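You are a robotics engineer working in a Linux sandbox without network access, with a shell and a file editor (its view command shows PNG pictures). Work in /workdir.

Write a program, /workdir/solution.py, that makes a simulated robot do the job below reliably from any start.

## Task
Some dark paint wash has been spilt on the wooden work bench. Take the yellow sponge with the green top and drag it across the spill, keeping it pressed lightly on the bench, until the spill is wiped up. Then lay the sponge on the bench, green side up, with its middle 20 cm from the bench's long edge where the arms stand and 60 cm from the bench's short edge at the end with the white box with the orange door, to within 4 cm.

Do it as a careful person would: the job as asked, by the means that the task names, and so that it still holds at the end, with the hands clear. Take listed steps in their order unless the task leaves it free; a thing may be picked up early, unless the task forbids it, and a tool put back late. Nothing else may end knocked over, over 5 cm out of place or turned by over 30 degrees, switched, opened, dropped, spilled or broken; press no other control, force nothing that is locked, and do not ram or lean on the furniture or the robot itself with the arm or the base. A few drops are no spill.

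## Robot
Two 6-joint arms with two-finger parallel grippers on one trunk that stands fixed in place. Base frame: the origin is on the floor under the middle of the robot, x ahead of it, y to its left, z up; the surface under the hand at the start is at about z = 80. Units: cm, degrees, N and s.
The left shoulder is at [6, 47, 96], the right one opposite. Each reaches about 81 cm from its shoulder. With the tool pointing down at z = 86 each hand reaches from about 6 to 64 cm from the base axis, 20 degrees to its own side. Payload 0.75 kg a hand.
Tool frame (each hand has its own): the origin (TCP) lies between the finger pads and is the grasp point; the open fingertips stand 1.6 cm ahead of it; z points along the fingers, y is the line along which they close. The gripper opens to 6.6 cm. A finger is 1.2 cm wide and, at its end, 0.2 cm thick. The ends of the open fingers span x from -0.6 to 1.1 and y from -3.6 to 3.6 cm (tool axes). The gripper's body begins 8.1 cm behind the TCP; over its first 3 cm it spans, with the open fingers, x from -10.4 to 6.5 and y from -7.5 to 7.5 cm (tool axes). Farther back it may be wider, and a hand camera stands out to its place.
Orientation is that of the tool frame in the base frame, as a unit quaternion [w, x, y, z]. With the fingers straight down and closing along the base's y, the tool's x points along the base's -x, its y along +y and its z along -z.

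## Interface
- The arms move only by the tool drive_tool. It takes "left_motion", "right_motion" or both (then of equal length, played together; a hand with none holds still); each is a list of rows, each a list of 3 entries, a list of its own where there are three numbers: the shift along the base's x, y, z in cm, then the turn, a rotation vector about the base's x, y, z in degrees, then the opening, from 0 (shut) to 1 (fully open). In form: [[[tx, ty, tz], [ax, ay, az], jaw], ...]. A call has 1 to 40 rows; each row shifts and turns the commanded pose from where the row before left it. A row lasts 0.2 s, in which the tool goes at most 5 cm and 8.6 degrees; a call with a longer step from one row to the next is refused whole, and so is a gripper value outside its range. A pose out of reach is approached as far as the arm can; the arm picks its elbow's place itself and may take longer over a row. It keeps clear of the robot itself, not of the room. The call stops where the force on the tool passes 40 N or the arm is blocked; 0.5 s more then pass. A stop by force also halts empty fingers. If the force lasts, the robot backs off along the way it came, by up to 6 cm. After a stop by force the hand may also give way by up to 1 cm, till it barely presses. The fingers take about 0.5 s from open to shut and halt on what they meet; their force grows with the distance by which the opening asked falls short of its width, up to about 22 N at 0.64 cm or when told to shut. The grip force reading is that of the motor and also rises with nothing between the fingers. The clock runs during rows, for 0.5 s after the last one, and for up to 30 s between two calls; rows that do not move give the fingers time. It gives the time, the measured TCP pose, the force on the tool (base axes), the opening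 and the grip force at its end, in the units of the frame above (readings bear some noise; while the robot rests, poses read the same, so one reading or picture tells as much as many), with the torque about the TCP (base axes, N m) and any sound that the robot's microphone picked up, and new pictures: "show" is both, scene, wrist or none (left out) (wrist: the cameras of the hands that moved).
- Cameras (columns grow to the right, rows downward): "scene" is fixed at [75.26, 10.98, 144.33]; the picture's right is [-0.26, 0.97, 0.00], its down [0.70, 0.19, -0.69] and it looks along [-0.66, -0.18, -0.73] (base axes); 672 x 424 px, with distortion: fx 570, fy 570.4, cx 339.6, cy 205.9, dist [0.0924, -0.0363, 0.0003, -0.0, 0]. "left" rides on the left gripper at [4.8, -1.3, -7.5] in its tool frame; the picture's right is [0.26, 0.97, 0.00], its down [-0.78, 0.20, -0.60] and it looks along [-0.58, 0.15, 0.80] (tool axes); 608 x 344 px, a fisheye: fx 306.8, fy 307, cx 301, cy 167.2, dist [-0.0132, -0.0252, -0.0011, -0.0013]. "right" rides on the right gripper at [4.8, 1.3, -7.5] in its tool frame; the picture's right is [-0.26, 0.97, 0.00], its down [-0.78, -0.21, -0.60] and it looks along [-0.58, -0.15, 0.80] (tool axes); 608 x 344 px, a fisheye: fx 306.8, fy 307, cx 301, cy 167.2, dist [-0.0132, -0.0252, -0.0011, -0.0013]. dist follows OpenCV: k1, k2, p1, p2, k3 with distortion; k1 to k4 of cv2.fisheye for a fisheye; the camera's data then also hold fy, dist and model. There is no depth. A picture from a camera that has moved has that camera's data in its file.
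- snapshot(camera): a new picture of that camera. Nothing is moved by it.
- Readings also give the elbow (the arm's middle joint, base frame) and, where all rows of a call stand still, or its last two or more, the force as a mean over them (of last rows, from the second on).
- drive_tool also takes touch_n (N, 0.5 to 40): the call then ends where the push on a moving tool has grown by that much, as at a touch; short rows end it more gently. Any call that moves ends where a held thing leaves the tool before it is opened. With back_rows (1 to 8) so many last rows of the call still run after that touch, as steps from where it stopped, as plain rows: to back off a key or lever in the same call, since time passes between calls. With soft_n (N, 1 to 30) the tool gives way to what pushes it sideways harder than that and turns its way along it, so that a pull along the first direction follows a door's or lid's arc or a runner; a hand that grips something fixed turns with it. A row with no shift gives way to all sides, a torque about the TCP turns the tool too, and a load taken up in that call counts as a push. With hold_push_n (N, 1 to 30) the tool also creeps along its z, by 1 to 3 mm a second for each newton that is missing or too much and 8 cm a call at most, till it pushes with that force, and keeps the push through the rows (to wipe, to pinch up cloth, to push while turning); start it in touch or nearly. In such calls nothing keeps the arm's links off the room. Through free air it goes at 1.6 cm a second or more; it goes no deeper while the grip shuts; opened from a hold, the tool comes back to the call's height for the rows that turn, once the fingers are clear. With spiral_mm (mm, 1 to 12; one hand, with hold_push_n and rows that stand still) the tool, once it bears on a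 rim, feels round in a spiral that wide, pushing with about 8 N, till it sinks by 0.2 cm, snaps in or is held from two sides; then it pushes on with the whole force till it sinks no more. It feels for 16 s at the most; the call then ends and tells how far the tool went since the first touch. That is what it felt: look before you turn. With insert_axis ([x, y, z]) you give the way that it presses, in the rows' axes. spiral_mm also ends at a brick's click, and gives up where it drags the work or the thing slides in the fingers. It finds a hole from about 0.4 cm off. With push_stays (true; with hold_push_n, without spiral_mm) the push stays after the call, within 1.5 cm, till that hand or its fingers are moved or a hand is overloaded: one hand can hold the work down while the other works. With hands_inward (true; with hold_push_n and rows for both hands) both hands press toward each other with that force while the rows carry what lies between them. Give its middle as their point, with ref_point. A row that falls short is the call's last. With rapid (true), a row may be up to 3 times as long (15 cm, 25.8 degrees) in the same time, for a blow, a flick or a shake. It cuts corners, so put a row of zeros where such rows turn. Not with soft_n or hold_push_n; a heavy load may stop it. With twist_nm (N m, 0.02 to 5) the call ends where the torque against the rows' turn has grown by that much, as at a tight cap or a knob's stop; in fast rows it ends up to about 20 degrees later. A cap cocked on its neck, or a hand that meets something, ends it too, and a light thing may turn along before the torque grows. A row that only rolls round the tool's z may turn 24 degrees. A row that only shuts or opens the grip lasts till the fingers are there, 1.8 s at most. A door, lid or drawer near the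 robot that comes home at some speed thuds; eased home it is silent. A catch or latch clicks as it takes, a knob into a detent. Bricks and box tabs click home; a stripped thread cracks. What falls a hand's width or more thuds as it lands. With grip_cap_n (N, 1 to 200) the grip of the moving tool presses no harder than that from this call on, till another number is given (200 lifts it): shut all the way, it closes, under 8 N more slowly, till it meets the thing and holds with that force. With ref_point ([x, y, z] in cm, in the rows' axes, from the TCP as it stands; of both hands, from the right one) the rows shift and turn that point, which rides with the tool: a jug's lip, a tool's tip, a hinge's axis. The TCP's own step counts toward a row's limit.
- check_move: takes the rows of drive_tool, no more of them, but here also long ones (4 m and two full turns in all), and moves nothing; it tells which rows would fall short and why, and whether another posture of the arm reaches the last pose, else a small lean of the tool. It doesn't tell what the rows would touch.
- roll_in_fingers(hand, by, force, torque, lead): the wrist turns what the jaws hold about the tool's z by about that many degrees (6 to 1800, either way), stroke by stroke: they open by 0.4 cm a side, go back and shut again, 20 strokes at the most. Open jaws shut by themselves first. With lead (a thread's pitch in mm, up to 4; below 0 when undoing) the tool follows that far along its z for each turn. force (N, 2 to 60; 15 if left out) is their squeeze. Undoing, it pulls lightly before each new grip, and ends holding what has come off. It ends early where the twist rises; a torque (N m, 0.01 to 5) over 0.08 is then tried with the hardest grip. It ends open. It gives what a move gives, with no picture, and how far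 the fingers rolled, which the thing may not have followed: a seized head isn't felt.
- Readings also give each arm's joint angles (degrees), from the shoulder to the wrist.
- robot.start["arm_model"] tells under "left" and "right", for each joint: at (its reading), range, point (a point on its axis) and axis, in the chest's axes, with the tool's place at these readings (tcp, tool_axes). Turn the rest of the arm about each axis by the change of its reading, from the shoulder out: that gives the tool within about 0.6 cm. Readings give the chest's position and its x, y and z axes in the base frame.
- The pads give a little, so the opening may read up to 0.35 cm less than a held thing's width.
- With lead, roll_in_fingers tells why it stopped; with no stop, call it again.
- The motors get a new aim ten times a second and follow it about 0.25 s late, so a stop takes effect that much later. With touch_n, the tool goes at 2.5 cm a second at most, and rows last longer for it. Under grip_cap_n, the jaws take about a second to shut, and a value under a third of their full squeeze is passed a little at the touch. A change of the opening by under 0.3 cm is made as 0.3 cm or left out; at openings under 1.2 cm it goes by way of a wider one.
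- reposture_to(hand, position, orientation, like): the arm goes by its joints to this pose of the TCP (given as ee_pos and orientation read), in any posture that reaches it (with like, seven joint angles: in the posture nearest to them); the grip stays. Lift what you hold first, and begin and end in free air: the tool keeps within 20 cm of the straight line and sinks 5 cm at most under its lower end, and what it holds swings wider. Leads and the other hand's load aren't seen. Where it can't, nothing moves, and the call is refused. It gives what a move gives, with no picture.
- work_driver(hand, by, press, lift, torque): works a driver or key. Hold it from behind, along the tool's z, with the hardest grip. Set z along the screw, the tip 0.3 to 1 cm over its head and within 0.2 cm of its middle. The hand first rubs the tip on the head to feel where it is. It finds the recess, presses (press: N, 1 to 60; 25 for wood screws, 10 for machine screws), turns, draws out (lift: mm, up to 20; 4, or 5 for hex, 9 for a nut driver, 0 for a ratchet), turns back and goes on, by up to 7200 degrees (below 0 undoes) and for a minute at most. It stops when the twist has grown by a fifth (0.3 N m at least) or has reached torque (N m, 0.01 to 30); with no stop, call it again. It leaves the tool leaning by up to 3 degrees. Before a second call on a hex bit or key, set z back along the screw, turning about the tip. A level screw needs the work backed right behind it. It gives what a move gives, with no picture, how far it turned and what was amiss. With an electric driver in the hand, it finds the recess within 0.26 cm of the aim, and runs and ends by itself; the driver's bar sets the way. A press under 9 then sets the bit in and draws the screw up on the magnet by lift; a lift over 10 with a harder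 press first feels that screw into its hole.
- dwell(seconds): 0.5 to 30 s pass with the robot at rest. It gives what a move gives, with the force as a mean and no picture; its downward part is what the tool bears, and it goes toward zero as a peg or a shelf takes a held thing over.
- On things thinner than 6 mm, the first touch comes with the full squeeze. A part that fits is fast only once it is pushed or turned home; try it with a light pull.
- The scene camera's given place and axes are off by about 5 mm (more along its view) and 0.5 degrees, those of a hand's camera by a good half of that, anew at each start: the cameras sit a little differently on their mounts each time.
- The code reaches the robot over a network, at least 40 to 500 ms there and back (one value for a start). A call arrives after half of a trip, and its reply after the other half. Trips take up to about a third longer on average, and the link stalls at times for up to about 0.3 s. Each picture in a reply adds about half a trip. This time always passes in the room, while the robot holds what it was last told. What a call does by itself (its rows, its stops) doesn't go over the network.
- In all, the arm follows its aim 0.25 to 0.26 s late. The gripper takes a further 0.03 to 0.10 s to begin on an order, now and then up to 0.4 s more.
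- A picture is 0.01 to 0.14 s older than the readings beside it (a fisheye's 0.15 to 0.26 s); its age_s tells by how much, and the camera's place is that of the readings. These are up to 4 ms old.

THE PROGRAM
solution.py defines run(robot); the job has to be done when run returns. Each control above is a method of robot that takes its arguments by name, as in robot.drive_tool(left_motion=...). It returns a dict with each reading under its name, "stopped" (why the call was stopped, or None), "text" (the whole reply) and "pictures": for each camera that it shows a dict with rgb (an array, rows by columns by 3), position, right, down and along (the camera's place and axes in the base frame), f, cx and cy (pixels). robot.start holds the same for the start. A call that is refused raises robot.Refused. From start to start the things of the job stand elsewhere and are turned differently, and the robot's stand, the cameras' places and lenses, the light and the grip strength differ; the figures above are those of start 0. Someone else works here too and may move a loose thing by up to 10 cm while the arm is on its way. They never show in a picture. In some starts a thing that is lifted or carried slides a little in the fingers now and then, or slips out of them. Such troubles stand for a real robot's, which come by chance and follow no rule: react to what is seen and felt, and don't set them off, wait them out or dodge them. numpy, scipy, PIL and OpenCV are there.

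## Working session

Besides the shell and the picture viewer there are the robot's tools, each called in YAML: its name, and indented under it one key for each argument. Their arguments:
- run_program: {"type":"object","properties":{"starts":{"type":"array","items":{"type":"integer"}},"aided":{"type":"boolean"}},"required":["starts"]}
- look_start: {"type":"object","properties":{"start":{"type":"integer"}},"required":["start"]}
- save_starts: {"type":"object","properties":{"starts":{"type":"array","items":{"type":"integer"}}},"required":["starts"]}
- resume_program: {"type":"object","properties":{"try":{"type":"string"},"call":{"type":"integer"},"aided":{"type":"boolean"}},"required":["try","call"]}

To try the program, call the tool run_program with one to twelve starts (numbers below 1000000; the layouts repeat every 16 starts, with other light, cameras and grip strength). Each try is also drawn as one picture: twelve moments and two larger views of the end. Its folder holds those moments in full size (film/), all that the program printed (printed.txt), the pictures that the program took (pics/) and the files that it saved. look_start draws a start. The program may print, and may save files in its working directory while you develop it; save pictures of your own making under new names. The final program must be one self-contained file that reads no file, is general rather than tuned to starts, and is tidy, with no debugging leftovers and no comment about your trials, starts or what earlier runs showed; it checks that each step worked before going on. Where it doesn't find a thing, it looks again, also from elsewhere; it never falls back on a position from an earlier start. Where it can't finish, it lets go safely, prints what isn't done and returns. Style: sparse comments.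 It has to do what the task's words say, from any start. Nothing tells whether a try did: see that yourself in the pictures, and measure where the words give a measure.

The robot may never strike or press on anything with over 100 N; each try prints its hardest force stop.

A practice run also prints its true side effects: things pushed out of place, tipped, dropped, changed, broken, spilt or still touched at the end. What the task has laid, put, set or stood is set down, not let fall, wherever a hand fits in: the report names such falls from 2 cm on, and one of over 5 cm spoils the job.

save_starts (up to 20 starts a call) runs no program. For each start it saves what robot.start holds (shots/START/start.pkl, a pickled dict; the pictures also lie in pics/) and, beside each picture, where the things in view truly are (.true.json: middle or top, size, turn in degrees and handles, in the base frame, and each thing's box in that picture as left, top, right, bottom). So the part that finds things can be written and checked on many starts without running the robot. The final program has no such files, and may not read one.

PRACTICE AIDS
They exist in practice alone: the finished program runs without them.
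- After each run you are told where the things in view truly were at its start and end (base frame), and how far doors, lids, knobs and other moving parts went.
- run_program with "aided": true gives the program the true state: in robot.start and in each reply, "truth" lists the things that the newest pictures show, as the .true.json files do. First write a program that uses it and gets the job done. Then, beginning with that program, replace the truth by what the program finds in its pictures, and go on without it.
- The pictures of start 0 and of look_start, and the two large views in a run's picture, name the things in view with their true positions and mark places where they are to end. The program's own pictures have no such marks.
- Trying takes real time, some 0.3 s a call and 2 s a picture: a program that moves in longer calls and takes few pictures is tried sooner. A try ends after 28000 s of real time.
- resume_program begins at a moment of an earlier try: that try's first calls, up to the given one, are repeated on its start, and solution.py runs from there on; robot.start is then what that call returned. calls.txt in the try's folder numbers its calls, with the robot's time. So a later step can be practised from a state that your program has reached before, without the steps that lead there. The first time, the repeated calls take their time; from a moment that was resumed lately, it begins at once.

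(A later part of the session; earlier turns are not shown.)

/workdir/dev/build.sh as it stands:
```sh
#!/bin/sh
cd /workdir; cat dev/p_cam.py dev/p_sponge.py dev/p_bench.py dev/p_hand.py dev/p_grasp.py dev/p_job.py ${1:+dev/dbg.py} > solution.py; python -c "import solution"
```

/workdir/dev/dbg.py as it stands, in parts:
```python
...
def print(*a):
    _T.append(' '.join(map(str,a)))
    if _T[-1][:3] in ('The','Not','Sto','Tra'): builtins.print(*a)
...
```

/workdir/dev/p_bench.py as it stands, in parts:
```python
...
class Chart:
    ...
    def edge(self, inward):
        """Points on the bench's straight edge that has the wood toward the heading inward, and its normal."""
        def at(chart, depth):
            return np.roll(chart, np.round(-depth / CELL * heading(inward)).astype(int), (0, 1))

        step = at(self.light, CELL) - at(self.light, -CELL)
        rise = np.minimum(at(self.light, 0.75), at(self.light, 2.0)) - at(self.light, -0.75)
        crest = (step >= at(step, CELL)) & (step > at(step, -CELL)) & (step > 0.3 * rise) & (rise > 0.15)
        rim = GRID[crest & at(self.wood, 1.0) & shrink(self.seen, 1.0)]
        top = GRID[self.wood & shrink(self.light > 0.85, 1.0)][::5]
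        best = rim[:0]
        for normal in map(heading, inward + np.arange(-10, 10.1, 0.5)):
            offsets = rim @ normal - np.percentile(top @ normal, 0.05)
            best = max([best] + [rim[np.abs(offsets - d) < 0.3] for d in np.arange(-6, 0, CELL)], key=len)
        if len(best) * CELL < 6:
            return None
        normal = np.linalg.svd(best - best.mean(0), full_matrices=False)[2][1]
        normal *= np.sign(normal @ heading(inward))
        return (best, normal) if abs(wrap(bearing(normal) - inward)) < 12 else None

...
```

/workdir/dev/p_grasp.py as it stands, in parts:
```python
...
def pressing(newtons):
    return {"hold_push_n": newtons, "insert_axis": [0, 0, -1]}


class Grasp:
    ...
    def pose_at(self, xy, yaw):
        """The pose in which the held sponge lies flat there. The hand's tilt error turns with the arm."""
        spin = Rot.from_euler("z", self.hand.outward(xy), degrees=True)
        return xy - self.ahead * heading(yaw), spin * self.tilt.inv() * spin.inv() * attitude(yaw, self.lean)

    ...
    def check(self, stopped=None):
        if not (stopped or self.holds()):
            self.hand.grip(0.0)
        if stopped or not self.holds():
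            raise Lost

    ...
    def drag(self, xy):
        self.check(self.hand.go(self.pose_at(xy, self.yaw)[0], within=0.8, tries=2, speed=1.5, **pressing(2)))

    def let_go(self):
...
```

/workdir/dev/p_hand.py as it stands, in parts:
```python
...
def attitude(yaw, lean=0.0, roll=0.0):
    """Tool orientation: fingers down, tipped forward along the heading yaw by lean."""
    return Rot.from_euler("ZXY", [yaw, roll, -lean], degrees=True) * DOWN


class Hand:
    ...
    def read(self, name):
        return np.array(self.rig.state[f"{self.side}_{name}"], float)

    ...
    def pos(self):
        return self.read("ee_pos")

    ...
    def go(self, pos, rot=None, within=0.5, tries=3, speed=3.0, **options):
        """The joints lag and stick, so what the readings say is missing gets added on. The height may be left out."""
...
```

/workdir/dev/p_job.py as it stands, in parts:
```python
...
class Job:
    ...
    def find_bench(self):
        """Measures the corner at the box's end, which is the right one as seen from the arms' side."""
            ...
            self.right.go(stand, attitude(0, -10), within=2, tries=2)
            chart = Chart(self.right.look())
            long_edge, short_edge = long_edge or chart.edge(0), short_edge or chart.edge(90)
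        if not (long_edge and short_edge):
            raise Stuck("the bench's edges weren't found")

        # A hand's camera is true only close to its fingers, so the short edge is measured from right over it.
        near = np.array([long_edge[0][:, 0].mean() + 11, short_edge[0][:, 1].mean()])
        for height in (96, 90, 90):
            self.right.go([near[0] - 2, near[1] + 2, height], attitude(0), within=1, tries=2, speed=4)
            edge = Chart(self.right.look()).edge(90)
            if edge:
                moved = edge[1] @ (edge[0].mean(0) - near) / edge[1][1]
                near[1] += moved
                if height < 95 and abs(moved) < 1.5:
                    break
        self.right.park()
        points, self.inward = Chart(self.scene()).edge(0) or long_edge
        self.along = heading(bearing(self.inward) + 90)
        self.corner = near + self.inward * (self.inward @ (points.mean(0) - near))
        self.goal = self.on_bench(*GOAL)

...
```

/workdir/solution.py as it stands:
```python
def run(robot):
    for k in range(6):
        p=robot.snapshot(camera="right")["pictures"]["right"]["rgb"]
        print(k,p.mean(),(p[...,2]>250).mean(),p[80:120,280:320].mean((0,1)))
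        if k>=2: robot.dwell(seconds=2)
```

```bash
cd /workdir; python - <<'EOF'
import pickle,glob,numpy as np
log=pickle.load(open('/workdir/runs/015_start25/log.pkl','rb'))
print(log[49][1]); print(log[49][2]['text'])
for d in sorted(glob.glob('runs/01[35]_*/log.pkl')):
    log=pickle.load(open(d,'rb')); F=[];Z=[];G=[]
    for name,kw,r in log:
        if name=='drive_tool' and kw.get('hold_push_n')==2:
            s='left' if 'left_motion' in kw else 'right'; F.append(r[s+'_force']); Z.append(r[s+'_ee_pos'][2]); G.append(r[s+'_gripper_force'])
    if F: F=np.array(F); print(d[5:16],s,len(F),'max |F| %.0f'%np.linalg.norm(F,axis=1).max(),'Fz mean %.1f max %.1f'%(F[:,2].mean(),F[:,2].max()),'z %.2f -> %.2f'%(Z[0],Z[-1]),'grip %.0f'%np.mean(G))
EOF
ls runs/015_start25/film | head -20
```

```text
{'left_motion': [[[0.8332215926812196, -1.22206999868278, 0.0], [0.0, 0.0, 0.0], 0.0], [[0.8332215926812196, -1.22206999868278, 0.0], [0.0, 0.0, 0.0], 0.0], [[0.8332215926812196, -1.22206999868278, 0.0], [0.0, 0.0, 0.0], 0.0]], 'hold_push_n': 2, 'insert_axis': [0, 0, -1]}
time_s: 59.1
left_ee_pos: [44.72, -3.74, 82.39]
left_orientation: [0.217, 0.47, 0.843, -0.148]
left_force: [15.7, -19.4, 1.9]
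left_wrist_torque: [0.56, 0.33, -0.17]
left_finger_gap: 3.29
left_gripper_force: 17.2
left_joint angles: [50.7, 48.3, 0.0, 65.0, 10.6, 37.3, -14.5]
left_elbow: [22.71, 26.58, 111.5]
right_ee_pos: [29.37, -38.23, 100.69]
right_orientation: [0.01, -0.003, 1.0, -0.004]
right_force: [0.7, -0.3, 1.3]
right_wrist_torque: [-0.13, 0.3, 0.01]
right_finger_gap: 6.61
right_gripper_force: 0.0
right_joint angles: [21.3, -20.4, 0.0, 121.0, -0.9, 78.5, 21.0]
right_elbow: [1.48, -48.81, 126.18]
left joints allow a turn about the tool's z of: [160.0, -190.0]
chest position: [0.01, -0.01, 96.0]
chest axes: [[1.0, 0.0, 0.0], [0.0, 1.0, 0.0], [0.0, 0.0, 1.0]]
stops so far: 1, the hardest at 40 N
stopped in row 3 (left hand): the force on the tool passed its limit at 40 N (the readings are from after the stop); the commanded pose is now the measured one
013_start11 left 15 max |F| 27 Fz mean 6.5 max 9.2 z 83.67 -> 83.54 grip 31
013_start13 left 15 max |F| 30 Fz mean 6.7 max 8.4 z 83.08 -> 82.53 grip 31
013_start16 right 13 max |F| 19 Fz mean 6.9 max 9.0 z 83.93 -> 84.20 grip 30
013_start17 left 15 max |F| 24 Fz mean 6.9 max 9.1 z 83.15 -> 81.99 grip 23
013_start18 left 16 max |F| 23 Fz mean 6.4 max 8.7 z 83.28 -> 82.66 grip 24
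013_start19 left 14 max |F| 25 Fz mean 6.4 max 9.5 z 84.16 -> 83.39 grip 31
013_start20 right 16 max |F| 20 Fz mean 7.4 max 11.5 z 83.86 -> 82.28 grip 25
013_start21 left 15 max |F| 27 Fz mean 6.6 max 8.9 z 83.34 -> 82.63 grip 32
013_start22 left 15 max |F| 22 Fz mean 5.9 max 8.9 z 83.30 -> 82.44 grip 29
013_start23 right 14 max |F| 18 Fz mean 7.3 max 9.2 z 83.75 -> 82.24 grip 24
013_start24 left 4 max |F| 18 Fz mean 6.9 max 8.0 z 84.09 -> 84.04 grip 24
013_start25 right 39 max |F| 28 Fz mean 7.0 max 14.3 z 84.14 -> 81.92 grip 17
015_start24 left 12 max |F| 27 Fz mean 6.1 max 7.8 z 83.32 -> 82.87 grip 25
015_start25 right 17 max |F| 26 Fz mean 6.1 max 9.0 z 83.11 -> 81.97 grip 17
015_start26 right 9 max |F| 19 Fz mean 7.5 max 10.5 z 83.15 -> 82.58 grip 31
015_start27 right 43 max |F| 26 Fz mean 6.5 max 9.1 z 83.38 -> 82.75 grip 31
015_start28 left 12 max |F| 30 Fz mean 5.5 max 7.6 z 83.07 -> 82.67 grip 31
015_start29 left 12 max |F| 28 Fz mean 6.4 max 8.5 z 82.68 -> 82.05 grip 31
015_start30 left 16 max |F| 27 Fz mean 6.3 max 9.7 z 82.88 -> 81.96 grip 22
015_start31 left 11 max |F| 28 Fz mean 5.6 max 6.8 z 83.19 -> 82.13 grip 20
015_start32 right 10 max |F| 20 Fz mean 6.5 max 8.2 z 83.60 -> 83.07 grip 23
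015_start33 left 11 max |F| 25 Fz mean 6.7 max 7.9 z 82.90 -> 82.31 grip 31
015_start34 left 11 max |F| 23 Fz mean 5.9 max 8.3 z 82.85 -> 82.39 grip 31
015_start35 left 11 max |F| 26 Fz mean 5.5 max 6.9 z 83.98 -> 83.70 grip 31
00_0s.png
01_9s.png
02_20s.png
03_39s.png
04_57s.png
05_75s.png
06_81s.png
07_98s.png
08_118s.png
09_139s.png
10_162s.png
11_175s.png
```

```bash
cd /workdir; python - <<'EOF'
import cv2,numpy as np
L=[cv2.imread(f'runs/015_start25/film/{n}') for n in ('03_39s.png','04_57s.png')]
print(L[0].shape)
cv2.imwrite('dev/m.jpg',np.hstack(L))
EOF
```

```text
(400, 640, 3)
```

View /workdir/dev/m.jpg

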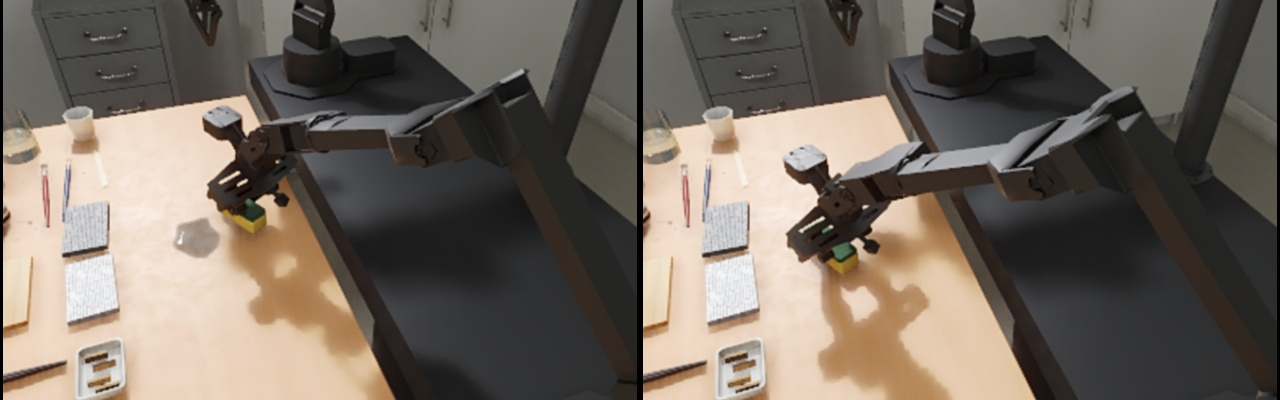

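```bash
cd /workdir; cat > dev/pl.py <<'EOF'
import sys,re,glob,pickle,numpy as np
np.set_printoptions(precision=1,suppress=True,floatmode='fixed',sign=' ')
G={**{k:(41,10) for k in range(16)},0:(41,5),4:(41,5),10:(41,5),7:(46,5),1:(41,15),2:(41,15),6:(41,15),8:(46,15)}
for d in sorted(sum([glob.glob(f'/workdir/runs/{a}*') for a in sys.argv[1:]],[])):
    t=open(d+'/trace.txt').read(); true_goal=np.array(G[int(d.split('start')[1])%16])
    num=lambda s:np.array(list(map(float,re.findall(r'-?\d+\.?\d*',s))))
    goal=num(re.findall(r'< find_bench.*',t)[0])[2:4]
    sc=[l for l in t.split('\n') if 'see scene' in l][-1]; hd=[l for l in t.split('\n') if 'see hand' in l][-1]
    if 'truth (' not in sc or 'None' in hd.split('truth')[0] or 'None' in sc: print(d[14:],'-'); continue
    tr=num(sc.split('truth')[1])[:2]
    print(d[14:],'goal err',goal-true_goal,'place err',tr-goal,'total %.1f'%np.linalg.norm(tr-true_goal),'scene err',num(sc.split('scene')[1])[:2]-tr,'hand err',num(hd.split('hand')[1])[:2]-tr)
EOF
python dev/pl.py 013 015
```

```text
013_start11 goal err [ 0.8 -0.2] place err [-0.3 -0.6] total 0.9 scene err [ 0.5 -0.2] hand err [ 0.2  0.7]
013_start13 goal err [-0.3 -0.9] place err [-0.4 -0.5] total 1.6 scene err [-0.3 -0.3] hand err [ 0.2  0.6]
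013_start16 goal err [ 0.6  0.9] place err [-0.0  0.5] total 1.5 scene err [-0.1 -0.2] hand err [ 0.2 -0.3]
013_start17 goal err [-0.7  0.2] place err [ 0.2  0.4] total 0.8 scene err [-0.5  0.2] hand err [-0.4 -0.4]
013_start18 goal err [ 0.3  1.4] place err [ 0.1 -0.7] total 0.8 scene err [-0.1  0.3] hand err [ 0.1  0.6]
013_start19 goal err [-0.4 -0.9] place err [ 0.0 -0.1] total 1.1 scene err [-0.9 -0.3] hand err [-0.1 -0.1]
013_start20 goal err [ 0.9 -0.0] place err [ 0.1  0.4] total 1.1 scene err [ 0.4  0.5] hand err [-0.0 -0.1]
013_start21 goal err [-0.3  0.3] place err [ 0.3  0.5] total 0.8 scene err [ 0.0 -0.0] hand err [-0.3 -0.6]
013_start22 goal err [-1.0 -0.4] place err [-0.1 -0.2] total 1.3 scene err [-0.3  0.3] hand err [ 0.2  0.5]
013_start23 goal err [ 0.3 -1.7] place err [ 0.4 -0.2] total 2.0 scene err [ 0.2  0.5] hand err [-0.3  0.4]
013_start24 -
013_start25 goal err [ 0.2 -0.6] place err [ 0.1  0.2] total 0.6 scene err [-0.3 -0.5] hand err [-0.3  0.3]
015_start24 goal err [ 0.3 -0.1] place err [ 0.5  0.5] total 0.9 scene err [-0.6 -0.7] hand err [-0.3 -0.5]
015_start25 goal err [ 0.2 -0.9] place err [ 0.5 -0.0] total 1.1 scene err [-0.2 -0.7] hand err [-0.3  0.2]
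015_start26 goal err [ 1.7 -0.0] place err [ 0.5  0.4] total 2.2 scene err [ 0.5  0.0] hand err [-0.1  0.1]
015_start27 goal err [-1.0 -0.9] place err [ 0.8  0.3] total 0.6 scene err [-0.0 -0.4] hand err [-0.3  0.2]
015_start28 goal err [ 1.4 -4.3] place err [ 0.4 -0.0] total 4.7 scene err [ 0.1 -1.5] hand err [-0.3 -0.2]
015_start29 goal err [-1.4 -0.7] place err [-0.2 -0.7] total 2.1 scene err [-0.7 -0.3] hand err [ 0.2  0.7]
015_start30 goal err [ 0.4 -0.4] place err [ 0.5  0.6] total 0.9 scene err [ 0.2  0.3] hand err [-0.5 -0.8]
015_start31 goal err [-0.8 -1.5] place err [-0.4 -1.1] total 2.9 scene err [-0.7  0.1] hand err [ 0.5  0.8]
015_start32 goal err [-0.3  0.8] place err [ 0.3  0.5] total 1.3 scene err [-0.1  0.2] hand err [ 0.1 -0.2]
015_start33 goal err [ 0.3  0.2] place err [ 0.2  0.3] total 0.7 scene err [ 0.5  0.6] hand err [-0.2 -0.4]
015_start34 goal err [-0.2  1.5] place err [ 0.1 -0.8] total 0.7 scene err [ 0.0 -0.2] hand err [ 0.1  0.6]
015_start35 goal err [-0.1 -0.9] place err [ 0.1 -0.1] total 1.0 scene err [-0.4  0.3] hand err [-0.0 -0.1]
```

```bash
cd /workdir; python - <<'EOF'
s=open('dev/p_bench.py').read()
s=s.replace('''        best = rim[:0]
        for normal''','''        if len(top) == 0:
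            return None
        best = rim[:0]
        for normal''')
open('dev/p_bench.py','w').write(s)
s=open('dev/p_job.py').read()
s=s.replace('''        for height in (96, 90, 90):
            self.right.go([near[0] - 2, near[1] + 2, height], attitude(0), within=1, tries=2, speed=4)
''','''        for x, y, height in ((-2, 2, 96), (-2, 2, 90), (0, 0, 90), (-4, 1, 90), (2, 3, 92)):
            self.right.go([*(near + [x, y]), height], attitude(0), within=1, tries=2, speed=4)
''')
s=s.replace('''                if height < 95 and abs(moved) < 1.5:
                    break
''','''                if height < 95 and abs(moved) < 1.5:
                    break
        else:
            print("The short edge could be measured only roughly.")
''')
open('dev/p_job.py','w').write(s)
s=open('dev/p_grasp.py').read()
s=s.replace('''        self.check(self.hand.go(self.pose_at(xy, self.yaw)[0], within=0.8, tries=2, speed=1.5, **pressing(2)))
''','''        pos = self.pose_at(xy, self.yaw)[0]
        speed = 1.5 if np.linalg.norm(pos - self.hand.pos[:2]) > 8 else 0.6
        self.check(self.hand.go(pos, within=0.8, tries=2, speed=speed, **pressing(2)))
''')
open('dev/p_grasp.py','w').write(s)
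EOF
sh dev/build.sh dbg
```

```text
(no output)
```

run_program:
  starts: [25,27,28,31,32,36,37,38,39,40,41,42]
  aided: true

```text
start 25: the program ran to its end; ended at 102 s after 79 calls; force stops 0; side effects: none; picture: runs/017_start25/film.png
truly, at the start (base frame, cm): sponge middle [26.7, 18.0, 81.6], turned -158.0 degrees; bench front strip top [35.0, 65.0, 80.0], turned -90.0 degrees; white brick panel middle [54.5, -1.0, 80.5], turned -88.0 degrees; grey brick panel middle [55.0, -14.5, 80.5], turned -93.0 degrees; miniature cushion middle [51.0, 22.5, 80.4], turned -86.0 degrees; miniature cushion middle [50.4, 32.4, 80.4], turned -122.0 degrees; miniature log middle [54.1, 11.2, 80.7], turned -90.0 degrees; miniature log middle [53.2, 12.9, 80.7], turned -90.0 degrees; miniature cushion middle [53.8, 26.6, 80.4], turned -55.0 degrees; miniature log middle [52.9, 16.0, 80.7], turned -90.0 degrees; log dish middle [53.5, 13.5, 80.7], turned -90.0 degrees; stirring stick middle [52.5, -31.0, 80.1], turned -84.0 degrees; miniature log middle [53.8, 14.8, 80.7], turned -90.0 degrees; blue glue brush middle [58.1, -26.8, 80.4], turned -92.0 degrees; miniature cushion middle [53.2, 35.8, 80.4], turned -78.0 degrees; miniature potted palm middle [58.0, 30.0, 81.1], turned -70.0 degrees
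truly, at the end (base frame, cm): sponge middle [41.2, 9.3, 81.6], turned 132.0 degrees; stirring stick middle [52.5, -31.0, 80.1], turned -84.0 degrees; mixing cup middle [55.0, -44.0, 82.5], turned -90.0 degrees; miniature cushion middle [51.0, 22.5, 80.4], turned -86.0 degrees; miniature cushion middle [53.8, 26.6, 80.4], turned -55.0 degrees; blue glue brush middle [58.1, -26.8, 80.4], turned -92.0 degrees; miniature log middle [52.9, 16.0, 80.7], turned -90.0 degrees; miniature book middle [58.0, 24.0, 80.2], turned -105.0 degrees; miniature console table middle [64.0, 35.0, 81.8], turned -88.0 degrees; red paint brush middle [61.4, -26.3, 80.4], turned -86.0 degrees; miniature log middle [53.8, 14.8, 80.7], turned -90.0 degrees; grey brick panel middle [55.0, -14.5, 80.5], turned -93.0 degrees; miniature book middle [58.6, 21.3, 80.2], turned -80.0 degrees; log dish middle [53.5, 13.5, 80.7], turned -90.0 degrees; miniature log middle [53.2, 12.9, 80.7], turned -90.0 degrees; brush water jar middle [66.0, -40.0, 84.2], turned -90.0 degrees
The spill is wiped up.
The sponge lies at its place.

start 27: the program ran to its end; ended at 120 s after 86 calls; force stops 0; side effects: none; picture: runs/017_start27/film.png
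truly, at the start (base frame, cm): sponge middle [29.4, 13.6, 81.6], turned -8.0 degrees; bench front strip top [35.0, 65.0, 80.0], turned -90.0 degrees; miniature cushion middle [51.0, 22.5, 80.4], turned -86.0 degrees; miniature cushion middle [50.4, 32.4, 80.4], turned -122.0 degrees; miniature log middle [52.9, 16.0, 80.7], turned -90.0 degrees; miniature cushion middle [53.8, 26.6, 80.4], turned -55.0 degrees; miniature log middle [53.8, 14.8, 80.7], turned -90.0 degrees; miniature log middle [53.2, 12.9, 80.7], turned -90.0 degrees; log dish middle [53.5, 13.5, 80.7], turned -90.0 degrees; miniature cushion middle [53.2, 35.8, 80.4], turned -78.0 degrees; miniature potted palm middle [58.0, 30.0, 81.1], turned -70.0 degrees; miniature book middle [58.0, 24.0, 80.2], turned -105.0 degrees; miniature book middle [58.0, 18.6, 80.2], turned -55.0 degrees; miniature book middle [58.6, 21.3, 80.2], turned -80.0 degrees; white brick panel middle [54.5, -1.0, 80.5], turned -88.0 degrees; grey brick panel middle [55.0, -14.5, 80.5], turned -93.0 degrees
truly, at the end (base frame, cm): sponge middle [39.7, 9.1, 81.6], turned -52.0 degrees; miniature cushion middle [50.4, 32.4, 80.4], turned -122.0 degrees; stirring stick middle [52.5, -31.0, 80.1], turned -84.0 degrees; miniature cushion middle [53.2, 35.8, 80.4], turned -78.0 degrees; mixing cup middle [55.0, -44.0, 82.5], turned -90.0 degrees; miniature cushion middle [51.0, 22.5, 80.4], turned -86.0 degrees; miniature cushion middle [53.8, 26.6, 80.4], turned -55.0 degrees; blue glue brush middle [58.1, -26.8, 80.4], turned -92.0 degrees; miniature book middle [58.0, 24.0, 80.2], turned -105.0 degrees; miniature log middle [52.9, 16.0, 80.7], turned -90.0 degrees; miniature log middle [53.8, 14.8, 80.7], turned -90.0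 degrees; red paint brush middle [61.4, -26.3, 80.4], turned -86.0 degrees; miniature book middle [58.6, 21.3, 80.2], turned -80.0 degrees; grey brick panel middle [55.0, -14.5, 80.5], turned -93.0 degrees; log dish middle [53.5, 13.5, 80.7], turned -90.0 degrees; miniature log middle [53.2, 12.9, 80.7], turned -90.0 degrees
The spill is wiped up.
The sponge lies at its place.

start 28: the program ran to its end; ended at 100 s after 77 calls; force stops 0; side effects: none; picture: runs/017_start28/film.png
truly, at the start (base frame, cm): sponge middle [41.0, 13.0, 81.6], turned -26.0 degrees; bench front strip top [35.0, 65.0, 80.0], turned -90.0 degrees; grey brick panel middle [55.0, -14.5, 80.5], turned -93.0 degrees; white brick panel middle [54.5, -1.0, 80.5], turned -88.0 degrees; miniature cushion middle [51.0, 22.5, 80.4], turned -86.0 degrees; miniature log middle [52.9, 16.0, 80.7], turned -90.0 degrees; miniature log middle [53.2, 12.9, 80.7], turned -90.0 degrees; miniature log middle [53.8, 14.8, 80.7], turned -90.0 degrees; log dish middle [53.5, 13.5, 80.7], turned -90.0 degrees; stirring stick middle [52.5, -31.0, 80.1], turned -84.0 degrees; miniature log middle [54.1, 11.2, 80.7], turned -90.0 degrees; blue glue brush middle [58.1, -26.8, 80.4], turned -92.0 degrees; miniature cushion middle [53.8, 26.6, 80.4], turned -55.0 degrees; miniature cushion middle [50.4, 32.4, 80.4], turned -122.0 degrees; miniature book middle [58.0, 18.6, 80.2], turned -55.0 degrees; red paint brush middle [61.4, -26.3, 80.4], turned -86.0 degrees
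truly, at the end (base frame, cm): sponge middle [42.4, 10.5, 81.6], turned -47.0 degrees; bench front strip top [35.0, 65.0, 80.0], turned -90.0 degrees; miniature cushion middle [50.4, 32.4, 80.4], turned -122.0 degrees; stirring stick middle [52.5, -31.0, 80.1], turned -84.0 degrees; mixing cup middle [55.0, -44.0, 82.5], turned -90.0 degrees; miniature cushion middle [53.2, 35.8, 80.4], turned -78.0 degrees; miniature cushion middle [51.0, 22.5, 80.4], turned -86.0 degrees; miniature cushion middle [53.8, 26.6, 80.4], turned -55.0 degrees; miniature potted palm middle [58.0, 30.0, 81.1], turned -70.0 degrees; blue glue brush middle [58.1, -26.8, 80.4], turned -92.0 degrees; miniature log middle [52.9, 16.0, 80.7], turned -90.0 degrees; miniature book middle [58.0, 24.0, 80.2], turned -105.0 degrees; red paint brush middle [61.4, -26.3, 80.4], turned -86.0 degrees; miniature log middle [53.8, 14.8, 80.7], turned -90.0 degrees; miniature console table middle [64.0, 35.0, 81.8], turned -88.0 degrees; grey brick panel middle [55.0, -14.5, 80.5], turned -93.0 degrees
The spill is wiped up.
The sponge lies at its place.

start 31: the program ran to its end; ended at 137 s after 81 calls; force stops 0; side effects: none; picture: runs/017_start31/film.png
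truly, at the start (base frame, cm): sponge middle [34.5, 11.6, 81.6], turned -10.0 degrees; bench front strip top [35.0, 65.0, 80.0], turned -90.0 degrees; miniature cushion middle [51.0, 22.5, 80.4], turned -86.0 degrees; miniature log middle [52.9, 16.0, 80.7], turned -90.0 degrees; miniature cushion middle [50.4, 32.4, 80.4], turned -122.0 degrees; miniature cushion middle [53.8, 26.6, 80.4], turned -55.0 degrees; miniature log middle [53.8, 14.8, 80.7], turned -90.0 degrees; miniature log middle [53.2, 12.9, 80.7], turned -90.0 degrees; grey brick panel middle [55.0, -14.5, 80.5], turned -93.0 degrees; log dish middle [53.5, 13.5, 80.7], turned -90.0 degrees; white brick panel middle [54.5, -1.0, 80.5], turned -88.0 degrees; miniature log middle [54.1, 11.2, 80.7], turned -90.0 degrees; miniature book middle [58.0, 24.0, 80.2], turned -105.0 degrees; miniature cushion middle [53.2, 35.8, 80.4], turned -78.0 degrees; miniature book middle [58.0, 18.6, 80.2], turned -55.0 degrees; miniature potted palm middle [58.0, 30.0, 81.1], turned -70.0 degrees
truly, at the end (base frame, cm): sponge middle [39.9, 9.2, 81.6], turned -50.0 degrees; stirring stick middle [52.5, -31.0, 80.1], turned -84.0 degrees; mixing cup middle [55.0, -44.0, 82.5], turned -90.0 degrees; miniature cushion middle [51.0, 22.5, 80.4], turned -86.0 degrees; miniature cushion middle [53.8, 26.6, 80.4], turned -55.0 degrees; miniature potted palm middle [58.0, 30.0, 81.1], turned -70.0 degrees; blue glue brush middle [58.1, -26.8, 80.4], turned -92.0 degrees; miniature book middle [58.0, 24.0, 80.2], turned -105.0 degrees; miniature log middle [52.9, 16.0, 80.7], turned -90.0 degrees; miniature console table middle [64.0, 35.0, 81.8], turned -88.0 degrees; miniature log middle [53.8, 14.8, 80.7], turned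 -90.0 degrees; red paint brush middle [61.4, -26.3, 80.4], turned -86.0 degrees; miniature book middle [58.6, 21.3, 80.2], turned -80.0 degrees; grey brick panel middle [55.0, -14.5, 80.5], turned -93.0 degrees; log dish middle [53.5, 13.5, 80.7], turned -90.0 degrees; miniature log middle [53.2, 12.9, 80.7], turned -90.0 degrees
The spill is wiped up.
The sponge lies at its place.

start 32: the program ran to its end; ended at 104 s after 80 calls; force stops 0; side effects: none; picture: runs/017_start32/film.png
truly, at the start (base frame, cm): sponge middle [39.5, 5.1, 81.6], turned 42.0 degrees; bench front strip top [35.0, 60.0, 80.0], turned -90.0 degrees; miniature cushion middle [51.0, 17.5, 80.4], turned -86.0 degrees; miniature log middle [52.9, 11.0, 80.7], turned -90.0 degrees; miniature cushion middle [50.4, 27.4, 80.4], turned -122.0 degrees; miniature log middle [53.8, 9.8, 80.7], turned -90.0 degrees; miniature log middle [53.2, 7.9, 80.7], turned -90.0 degrees; miniature cushion middle [53.8, 21.6, 80.4], turned -55.0 degrees; log dish middle [53.5, 8.5, 80.7], turned -90.0 degrees; miniature log middle [54.1, 6.2, 80.7], turned -90.0 degrees; miniature cushion middle [53.2, 30.8, 80.4], turned -78.0 degrees; miniature book middle [58.0, 13.6, 80.2], turned -55.0 degrees; miniature book middle [58.0, 19.0, 80.2], turned -105.0 degrees; miniature potted palm middle [58.0, 25.0, 81.1], turned -70.0 degrees; miniature book middle [58.6, 16.3, 80.2], turned -80.0 degrees; white brick panel middle [54.5, -6.0, 80.5], turned -88.0 degrees
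truly, at the end (base frame, cm): sponge middle [40.6, 6.5, 81.6], turned 56.0 degrees; miniature cushion middle [50.4, 27.4, 80.4], turned -122.0 degrees; stirring stick middle [52.5, -36.0, 80.1], turned -84.0 degrees; miniature cushion middle [53.2, 30.8, 80.4], turned -78.0 degrees; mixing cup middle [55.0, -49.0, 82.5], turned -90.0 degrees; miniature cushion middle [53.8, 21.6, 80.4], turned -55.0 degrees; miniature cushion middle [51.0, 17.5, 80.4], turned -86.0 degrees; blue glue brush middle [58.1, -31.8, 80.4], turned -92.0 degrees; miniature potted palm middle [58.0, 25.0, 81.1], turned -70.0 degrees; grey brick panel middle [55.0, -19.5, 80.5], turned -93.0 degrees; red paint brush middle [61.4, -31.3, 80.4], turned -86.0 degrees; miniature console table middle [64.0, 30.0, 81.8], turned -88.0 degrees; miniature book middle [58.0, 19.0, 80.2], turned -105.0 degrees; miniature log middle [52.9, 11.0, 80.7], turned -90.0 degrees; brush water jar middle [66.0, -45.0, 84.2], turned -90.0 degrees; miniature book middle [58.6, 16.3, 80.2], turned -80.0 degrees
The spill is wiped up.
The sponge lies at its place.

start 36: the program ran to its end; ended at 225 s after 161 calls; force stops 0; side effects: sponge is still touched; picture: runs/017_start36/film.png
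truly, at the start (base frame, cm): sponge middle [29.6, 5.1, 81.6], turned 39.0 degrees; bench front strip top [35.0, 60.0, 80.0], turned -90.0 degrees; miniature cushion middle [51.0, 17.5, 80.4], turned -86.0 degrees; miniature log middle [52.9, 11.0, 80.7], turned -90.0 degrees; miniature log middle [53.2, 7.9, 80.7], turned -90.0 degrees; miniature log middle [53.8, 9.8, 80.7], turned -90.0 degrees; log dish middle [53.5, 8.5, 80.7], turned -90.0 degrees; miniature cushion middle [50.4, 27.4, 80.4], turned -122.0 degrees; miniature log middle [54.1, 6.2, 80.7], turned -90.0 degrees; miniature cushion middle [53.8, 21.6, 80.4], turned -55.0 degrees; miniature book middle [58.0, 13.6, 80.2], turned -55.0 degrees; grey brick panel middle [55.0, -19.5, 80.5], turned -93.0 degrees; miniature book middle [58.0, 19.0, 80.2], turned -105.0 degrees; miniature book middle [58.6, 16.3, 80.2], turned -80.0 degrees; white brick panel middle [54.5, -6.0, 80.5], turned -88.0 degrees; miniature cushion middle [53.2, 30.8, 80.4], turned -78.0 degrees
truly, at the end (base frame, cm): sponge middle [29.1, -38.6, 99.7], turned -1.0 degrees; bench front strip top [35.0, 60.0, 80.0], turned -90.0 degrees; stirring stick middle [52.5, -36.0, 80.1], turned -84.0 degrees; mixing cup middle [55.0, -49.0, 82.5], turned -90.0 degrees; miniature cushion middle [53.8, 21.6, 80.4], turned -55.0 degrees; miniature cushion middle [51.0, 17.5, 80.4], turned -86.0 degrees; blue glue brush middle [58.1, -31.8, 80.4], turned -92.0 degrees; miniature potted palm middle [58.0, 25.0, 81.1], turned -70.0 degrees; grey brick panel middle [55.0, -19.5, 80.5], turned -93.0 degrees; red paint brush middle [61.4, -31.3, 80.4], turned -86.0 degrees; miniature console table middle [64.0, 30.0, 81.8], turned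 -88.0 degrees; miniature book middle [58.0, 19.0, 80.2], turned -105.0 degrees; miniature log middle [52.9, 11.0, 80.7], turned -90.0 degrees; brush water jar middle [66.0, -45.0, 84.2], turned -90.0 degrees; miniature book middle [58.6, 16.3, 80.2], turned -80.0 degrees; miniature log middle [53.8, 9.8, 80.7], turned -90.0 degrees
Stopped: the sponge wasn't found lying green side up.
The spill is wiped up.
Not done: the sponge isn't laid at its place.

start 37: the program ran to its end; ended at 104 s after 85 calls; force stops 0; side effects: none; picture: runs/017_start37/film.png
truly, at the start (base frame, cm): sponge middle [39.2, 5.1, 81.6], turned 52.0 degrees; bench front strip top [35.0, 65.0, 80.0], turned -90.0 degrees; grey brick panel middle [55.0, -14.5, 80.5], turned -93.0 degrees; white brick panel middle [54.5, -1.0, 80.5], turned -88.0 degrees; stirring stick middle [52.5, -31.0, 80.1], turned -84.0 degrees; blue glue brush middle [58.1, -26.8, 80.4], turned -92.0 degrees; miniature log middle [52.9, 16.0, 80.7], turned -90.0 degrees; miniature cushion middle [51.0, 22.5, 80.4], turned -86.0 degrees; miniature log middle [53.2, 12.9, 80.7], turned -90.0 degrees; red paint brush middle [61.4, -26.3, 80.4], turned -86.0 degrees; log dish middle [53.5, 13.5, 80.7], turned -90.0 degrees; miniature log middle [53.8, 14.8, 80.7], turned -90.0 degrees; miniature log middle [54.1, 11.2, 80.7], turned -90.0 degrees; dark wash pot lid middle [68.6, -21.6, 85.3], turned -90.0 degrees; grey paint pot lid middle [69.5, -15.0, 85.3], turned -90.0 degrees; miniature cushion middle [53.8, 26.6, 80.4], turned -55.0 degrees
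truly, at the end (base frame, cm): sponge middle [41.9, 10.4, 81.6], turned 136.0 degrees; miniature cushion middle [50.4, 32.4, 80.4], turned -122.0 degrees; stirring stick middle [52.5, -31.0, 80.1], turned -84.0 degrees; mixing cup middle [55.0, -44.0, 82.5], turned -90.0 degrees; miniature cushion middle [53.2, 35.8, 80.4], turned -78.0 degrees; miniature cushion middle [51.0, 22.5, 80.4], turned -86.0 degrees; miniature cushion middle [53.8, 26.6, 80.4], turned -55.0 degrees; miniature potted palm middle [58.0, 30.0, 81.1], turned -70.0 degrees; blue glue brush middle [58.1, -26.8, 80.4], turned -92.0 degrees; miniature log middle [52.9, 16.0, 80.7], turned -90.0 degrees; miniature book middle [58.0, 24.0, 80.2], turned -105.0 degrees; miniature console table middle [64.0, 35.0, 81.8], turned -88.0 degrees; red paint brush middle [61.4, -26.3, 80.4], turned -86.0 degrees; miniature book middle [58.6, 21.3, 80.2], turned -80.0 degrees; grey brick panel middle [55.0, -14.5, 80.5], turned -93.0 degrees; log dish middle [53.5, 13.5, 80.7], turned -90.0 degrees
truly, parts that move: curing box door turns from 0 (shut) to 115 (open) degrees: 0 at the start, 0 to 0 on the way, 0 at the end
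The spill is wiped up.
The sponge lies at its place.

start 38: the program ran to its end; ended at 93 s after 74 calls; force stops 0; side effects: none; picture: runs/017_start38/film.png
truly, at the start (base frame, cm): sponge middle [29.3, 25.5, 81.6], turned -130.0 degrees; bench front strip top [35.0, 70.0, 80.0], turned -90.0 degrees; white brick panel middle [54.5, 4.0, 80.5], turned -88.0 degrees; grey brick panel middle [55.0, -9.5, 80.5], turned -93.0 degrees; miniature cushion middle [50.4, 37.4, 80.4], turned -122.0 degrees; miniature cushion middle [53.2, 40.8, 80.4], turned -78.0 degrees; miniature cushion middle [53.8, 31.6, 80.4], turned -55.0 degrees; miniature cushion middle [51.0, 27.5, 80.4], turned -86.0 degrees; miniature log middle [54.1, 16.2, 80.7], turned -90.0 degrees; miniature potted palm middle [58.0, 35.0, 81.1], turned -70.0 degrees; miniature log middle [53.2, 17.9, 80.7], turned -90.0 degrees; log dish middle [53.5, 18.5, 80.7], turned -90.0 degrees; miniature log middle [53.8, 19.8, 80.7], turned -90.0 degrees; miniature console table middle [64.0, 40.0, 81.8], turned -88.0 degrees; miniature book middle [58.0, 29.0, 80.2], turned -105.0 degrees; miniature log middle [52.9, 21.0, 80.7], turned -90.0 degrees
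truly, at the end (base frame, cm): sponge middle [40.9, 14.2, 81.6], turned -46.0 degrees; bench front strip top [35.0, 70.0, 80.0], turned -90.0 degrees; miniature cushion middle [50.4, 37.4, 80.4], turned -122.0 degrees; miniature cushion middle [51.0, 27.5, 80.4], turned -86.0 degrees; mixing cup middle [55.0, -39.0, 82.5], turned -90.0 degrees; miniature cushion middle [53.2, 40.8, 80.4], turned -78.0 degrees; miniature cushion middle [53.8, 31.6, 80.4], turned -55.0 degrees; stirring stick middle [52.5, -26.0, 80.1], turned -84.0 degrees; miniature potted palm middle [58.0, 35.0, 81.1], turned -70.0 degrees; miniature log middle [52.9, 21.0, 80.7], turned -90.0 degrees; miniature book middle [58.0, 29.0, 80.2], turned -105.0 degrees; miniature log middle [53.8, 19.8, 80.7], turned -90.0 degrees; log dish middle [53.5, 18.5, 80.7], turned -90.0 degrees; miniature log middle [53.2, 17.9, 80.7], turned -90.0 degrees; miniature book middle [58.6, 26.3, 80.2], turned -80.0 degrees; miniature book middle [58.0, 23.6, 80.2], turned -55.0 degrees
The spill is wiped up.
The sponge lies at its place.

start 39: the program ran to its end; ended at 99 s after 76 calls; force stops 0; side effects: none; picture: runs/017_start39/film.png
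truly, at the start (base frame, cm): sponge middle [30.7, -1.0, 81.6], turned 15.0 degrees; bench front strip top [40.0, 60.0, 80.0], turned -90.0 degrees; grey brick panel middle [60.0, -19.5, 80.5], turned -93.0 degrees; white brick panel middle [59.5, -6.0, 80.5], turned -88.0 degrees; stirring stick middle [57.5, -36.0, 80.1], turned -84.0 degrees; blue glue brush middle [63.1, -31.8, 80.4], turned -92.0 degrees; miniature cushion middle [56.0, 17.5, 80.4], turned -86.0 degrees; miniature log middle [59.1, 6.2, 80.7], turned -90.0 degrees; miniature log middle [57.9, 11.0, 80.7], turned -90.0 degrees; miniature log middle [58.2, 7.9, 80.7], turned -90.0 degrees; miniature cushion middle [55.4, 27.4, 80.4], turned -122.0 degrees; miniature log middle [58.8, 9.8, 80.7], turned -90.0 degrees; log dish middle [58.5, 8.5, 80.7], turned -90.0 degrees; red paint brush middle [66.4, -31.3, 80.4], turned -86.0 degrees; miniature cushion middle [58.8, 21.6, 80.4], turned -55.0 degrees; plywood floor panel middle [71.5, -9.0, 80.4], turned -89.0 degrees
truly, at the end (base frame, cm): sponge middle [46.8, 4.8, 81.6], turned 49.0 degrees; miniature cushion middle [55.4, 27.4, 80.4], turned -122.0 degrees; stirring stick middle [57.5, -36.0, 80.1], turned -84.0 degrees; miniature cushion middle [58.2, 30.8, 80.4], turned -78.0 degrees; mixing cup middle [60.0, -49.0, 82.5], turned -90.0 degrees; miniature cushion middle [56.0, 17.5, 80.4], turned -86.0 degrees; miniature cushion middle [58.8, 21.6, 80.4], turned -55.0 degrees; blue glue brush middle [63.1, -31.8, 80.4], turned -92.0 degrees; miniature potted palm middle [63.0, 25.0, 81.1], turned -70.0 degrees; grey brick panel middle [60.0, -19.5, 80.5], turned -93.0 degrees; red paint brush middle [66.4, -31.3, 80.4], turned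 -86.0 degrees; miniature book middle [63.0, 19.0, 80.2], turned -105.0 degrees; miniature log middle [57.9, 11.0, 80.7], turned -90.0 degrees; miniature console table middle [69.0, 30.0, 81.8], turned -88.0 degrees
The spill is wiped up.
The sponge lies at its place.

start 40: the program ran to its end; ended at 105 s after 78 calls; force stops 0; side effects: none; picture: runs/017_start40/film.png
truly, at the start (base frame, cm): sponge middle [45.3, 21.7, 81.6], turned 99.0 degrees; bench front strip top [40.0, 70.0, 80.0], turned -90.0 degrees; miniature cushion middle [56.0, 27.5, 80.4], turned -86.0 degrees; miniature log middle [57.9, 21.0, 80.7], turned -90.0 degrees; miniature log middle [58.2, 17.9, 80.7], turned -90.0 degrees; miniature log middle [58.8, 19.8, 80.7], turned -90.0 degrees; miniature cushion middle [55.4, 37.4, 80.4], turned -122.0 degrees; log dish middle [58.5, 18.5, 80.7], turned -90.0 degrees; miniature cushion middle [58.8, 31.6, 80.4], turned -55.0 degrees; miniature log middle [59.1, 16.2, 80.7], turned -90.0 degrees; white brick panel middle [59.5, 4.0, 80.5], turned -88.0 degrees; grey brick panel middle [60.0, -9.5, 80.5], turned -93.0 degrees; miniature book middle [63.0, 23.6, 80.2], turned -55.0 degrees; miniature cushion middle [58.2, 40.8, 80.4], turned -78.0 degrees; miniature book middle [63.0, 29.0, 80.2], turned -105.0 degrees; miniature book middle [63.6, 26.3, 80.2], turned -80.0 degrees
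truly, at the end (base frame, cm): sponge middle [47.1, 15.1, 81.6], turned 146.0 degrees; bench front strip top [40.0, 70.0, 80.0], turned -90.0 degrees; miniature cushion middle [55.4, 37.4, 80.4], turned -122.0 degrees; miniature cushion middle [56.0, 27.5, 80.4], turned -86.0 degrees; mixing cup middle [60.0, -39.0, 82.5], turned -90.0 degrees; miniature cushion middle [58.2, 40.8, 80.4], turned -78.0 degrees; stirring stick middle [57.5, -26.0, 80.1], turned -84.0 degrees; miniature cushion middle [58.8, 31.6, 80.4], turned -55.0 degrees; miniature log middle [57.9, 21.0, 80.7], turned -90.0 degrees; miniature potted palm middle [63.0, 35.0, 81.1], turned -70.0 degrees; miniature log middle [58.8, 19.8, 80.7], turned -90.0 degrees; miniature log middle [58.2, 17.9, 80.7], turned -90.0 degrees; log dish middle [58.5, 18.5, 80.7], turned -90.0 degrees; miniature book middle [63.0, 29.0, 80.2], turned -105.0 degrees; miniature book middle [63.6, 26.3, 80.2], turned -80.0 degrees; miniature log middle [59.1, 16.2, 80.7], turned -90.0 degrees
The spill is wiped up.
The sponge lies at its place.

start 41: the program ran to its end; ended at 111 s after 88 calls; force stops 0; side effects: none; picture: runs/017_start41/film.png
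truly, at the start (base frame, cm): sponge middle [26.7, 18.0, 81.6], turned -158.0 degrees; bench front strip top [35.0, 65.0, 80.0], turned -90.0 degrees; miniature cushion middle [50.4, 32.4, 80.4], turned -122.0 degrees; miniature cushion middle [51.0, 22.5, 80.4], turned -86.0 degrees; miniature cushion middle [53.8, 26.6, 80.4], turned -55.0 degrees; miniature cushion middle [53.2, 35.8, 80.4], turned -78.0 degrees; miniature potted palm middle [58.0, 30.0, 81.1], turned -70.0 degrees; miniature log middle [52.9, 16.0, 80.7], turned -90.0 degrees; miniature book middle [58.0, 24.0, 80.2], turned -105.0 degrees; miniature book middle [58.6, 21.3, 80.2], turned -80.0 degrees; miniature console table middle [64.0, 35.0, 81.8], turned -88.0 degrees; log dish middle [53.5, 13.5, 80.7], turned -90.0 degrees; miniature log middle [53.2, 12.9, 80.7], turned -90.0 degrees; grey brick panel middle [55.0, -14.5, 80.5], turned -93.0 degrees; white brick panel middle [54.5, -1.0, 80.5], turned -88.0 degrees; miniature log middle [54.1, 11.2, 80.7], turned -90.0 degrees
truly, at the end (base frame, cm): sponge middle [40.9, 9.1, 81.6], turned 130.0 degrees; stirring stick middle [52.5, -31.0, 80.1], turned -84.0 degrees; mixing cup middle [55.0, -44.0, 82.5], turned -90.0 degrees; miniature cushion middle [51.0, 22.5, 80.4], turned -86.0 degrees; miniature cushion middle [53.8, 26.6, 80.4], turned -55.0 degrees; blue glue brush middle [58.1, -26.8, 80.4], turned -92.0 degrees; miniature book middle [58.0, 24.0, 80.2], turned -105.0 degrees; miniature log middle [52.9, 16.0, 80.7], turned -90.0 degrees; red paint brush middle [61.4, -26.3, 80.4], turned -86.0 degrees; miniature log middle [53.8, 14.8, 80.7], turned -90.0 degrees; miniature book middle [58.6, 21.3, 80.2], turned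 -80.0 degrees; grey brick panel middle [55.0, -14.5, 80.5], turned -93.0 degrees; log dish middle [53.5, 13.5, 80.7], turned -90.0 degrees; miniature log middle [53.2, 12.9, 80.7], turned -90.0 degrees; miniature book middle [58.0, 18.6, 80.2], turned -55.0 degrees; brush water jar middle [66.0, -40.0, 84.2], turned -90.0 degrees
The spill is wiped up.
The sponge lies at its place.

start 42: the program ran to its end; ended at 114 s after 79 calls; force stops 0; side effects: none; picture: runs/017_start42/film.png
truly, at the start (base frame, cm): sponge middle [28.7, 5.8, 81.6], turned 12.0 degrees; bench front strip top [35.0, 60.0, 80.0], turned -90.0 degrees; miniature cushion middle [51.0, 17.5, 80.4], turned -86.0 degrees; miniature log middle [52.9, 11.0, 80.7], turned -90.0 degrees; miniature log middle [53.2, 7.9, 80.7], turned -90.0 degrees; miniature log middle [53.8, 9.8, 80.7], turned -90.0 degrees; log dish middle [53.5, 8.5, 80.7], turned -90.0 degrees; miniature cushion middle [50.4, 27.4, 80.4], turned -122.0 degrees; miniature cushion middle [53.8, 21.6, 80.4], turned -55.0 degrees; miniature log middle [54.1, 6.2, 80.7], turned -90.0 degrees; grey brick panel middle [55.0, -19.5, 80.5], turned -93.0 degrees; white brick panel middle [54.5, -6.0, 80.5], turned -88.0 degrees; miniature book middle [58.0, 13.6, 80.2], turned -55.0 degrees; miniature book middle [58.0, 19.0, 80.2], turned -105.0 degrees; miniature book middle [58.6, 16.3, 80.2], turned -80.0 degrees; miniature cushion middle [53.2, 30.8, 80.4], turned -78.0 degrees
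truly, at the end (base frame, cm): sponge middle [40.2, 5.2, 81.6], turned 56.0 degrees; miniature cushion middle [50.4, 27.4, 80.4], turned -122.0 degrees; stirring stick middle [52.5, -36.0, 80.1], turned -84.0 degrees; miniature cushion middle [53.2, 30.8, 80.4], turned -78.0 degrees; mixing cup middle [55.0, -49.0, 82.5], turned -90.0 degrees; miniature cushion middle [53.8, 21.6, 80.4], turned -55.0 degrees; miniature cushion middle [51.0, 17.5, 80.4], turned -86.0 degrees; blue glue brush middle [58.1, -31.8, 80.4], turned -92.0 degrees; miniature potted palm middle [58.0, 25.0, 81.1], turned -70.0 degrees; grey brick panel middle [55.0, -19.5, 80.5], turned -93.0 degrees; red paint brush middle [61.4, -31.3, 80.4], turned -86.0 degrees; miniature console table middle [64.0, 30.0, 81.8], turned -88.0 degrees; miniature book middle [58.0, 19.0, 80.2], turned -105.0 degrees; miniature log middle [52.9, 11.0, 80.7], turned -90.0 degrees; brush water jar middle [66.0, -45.0, 84.2], turned -90.0 degrees; miniature book middle [58.6, 16.3, 80.2], turned -80.0 degrees
The spill is wiped up.
The sponge lies at its place.
```

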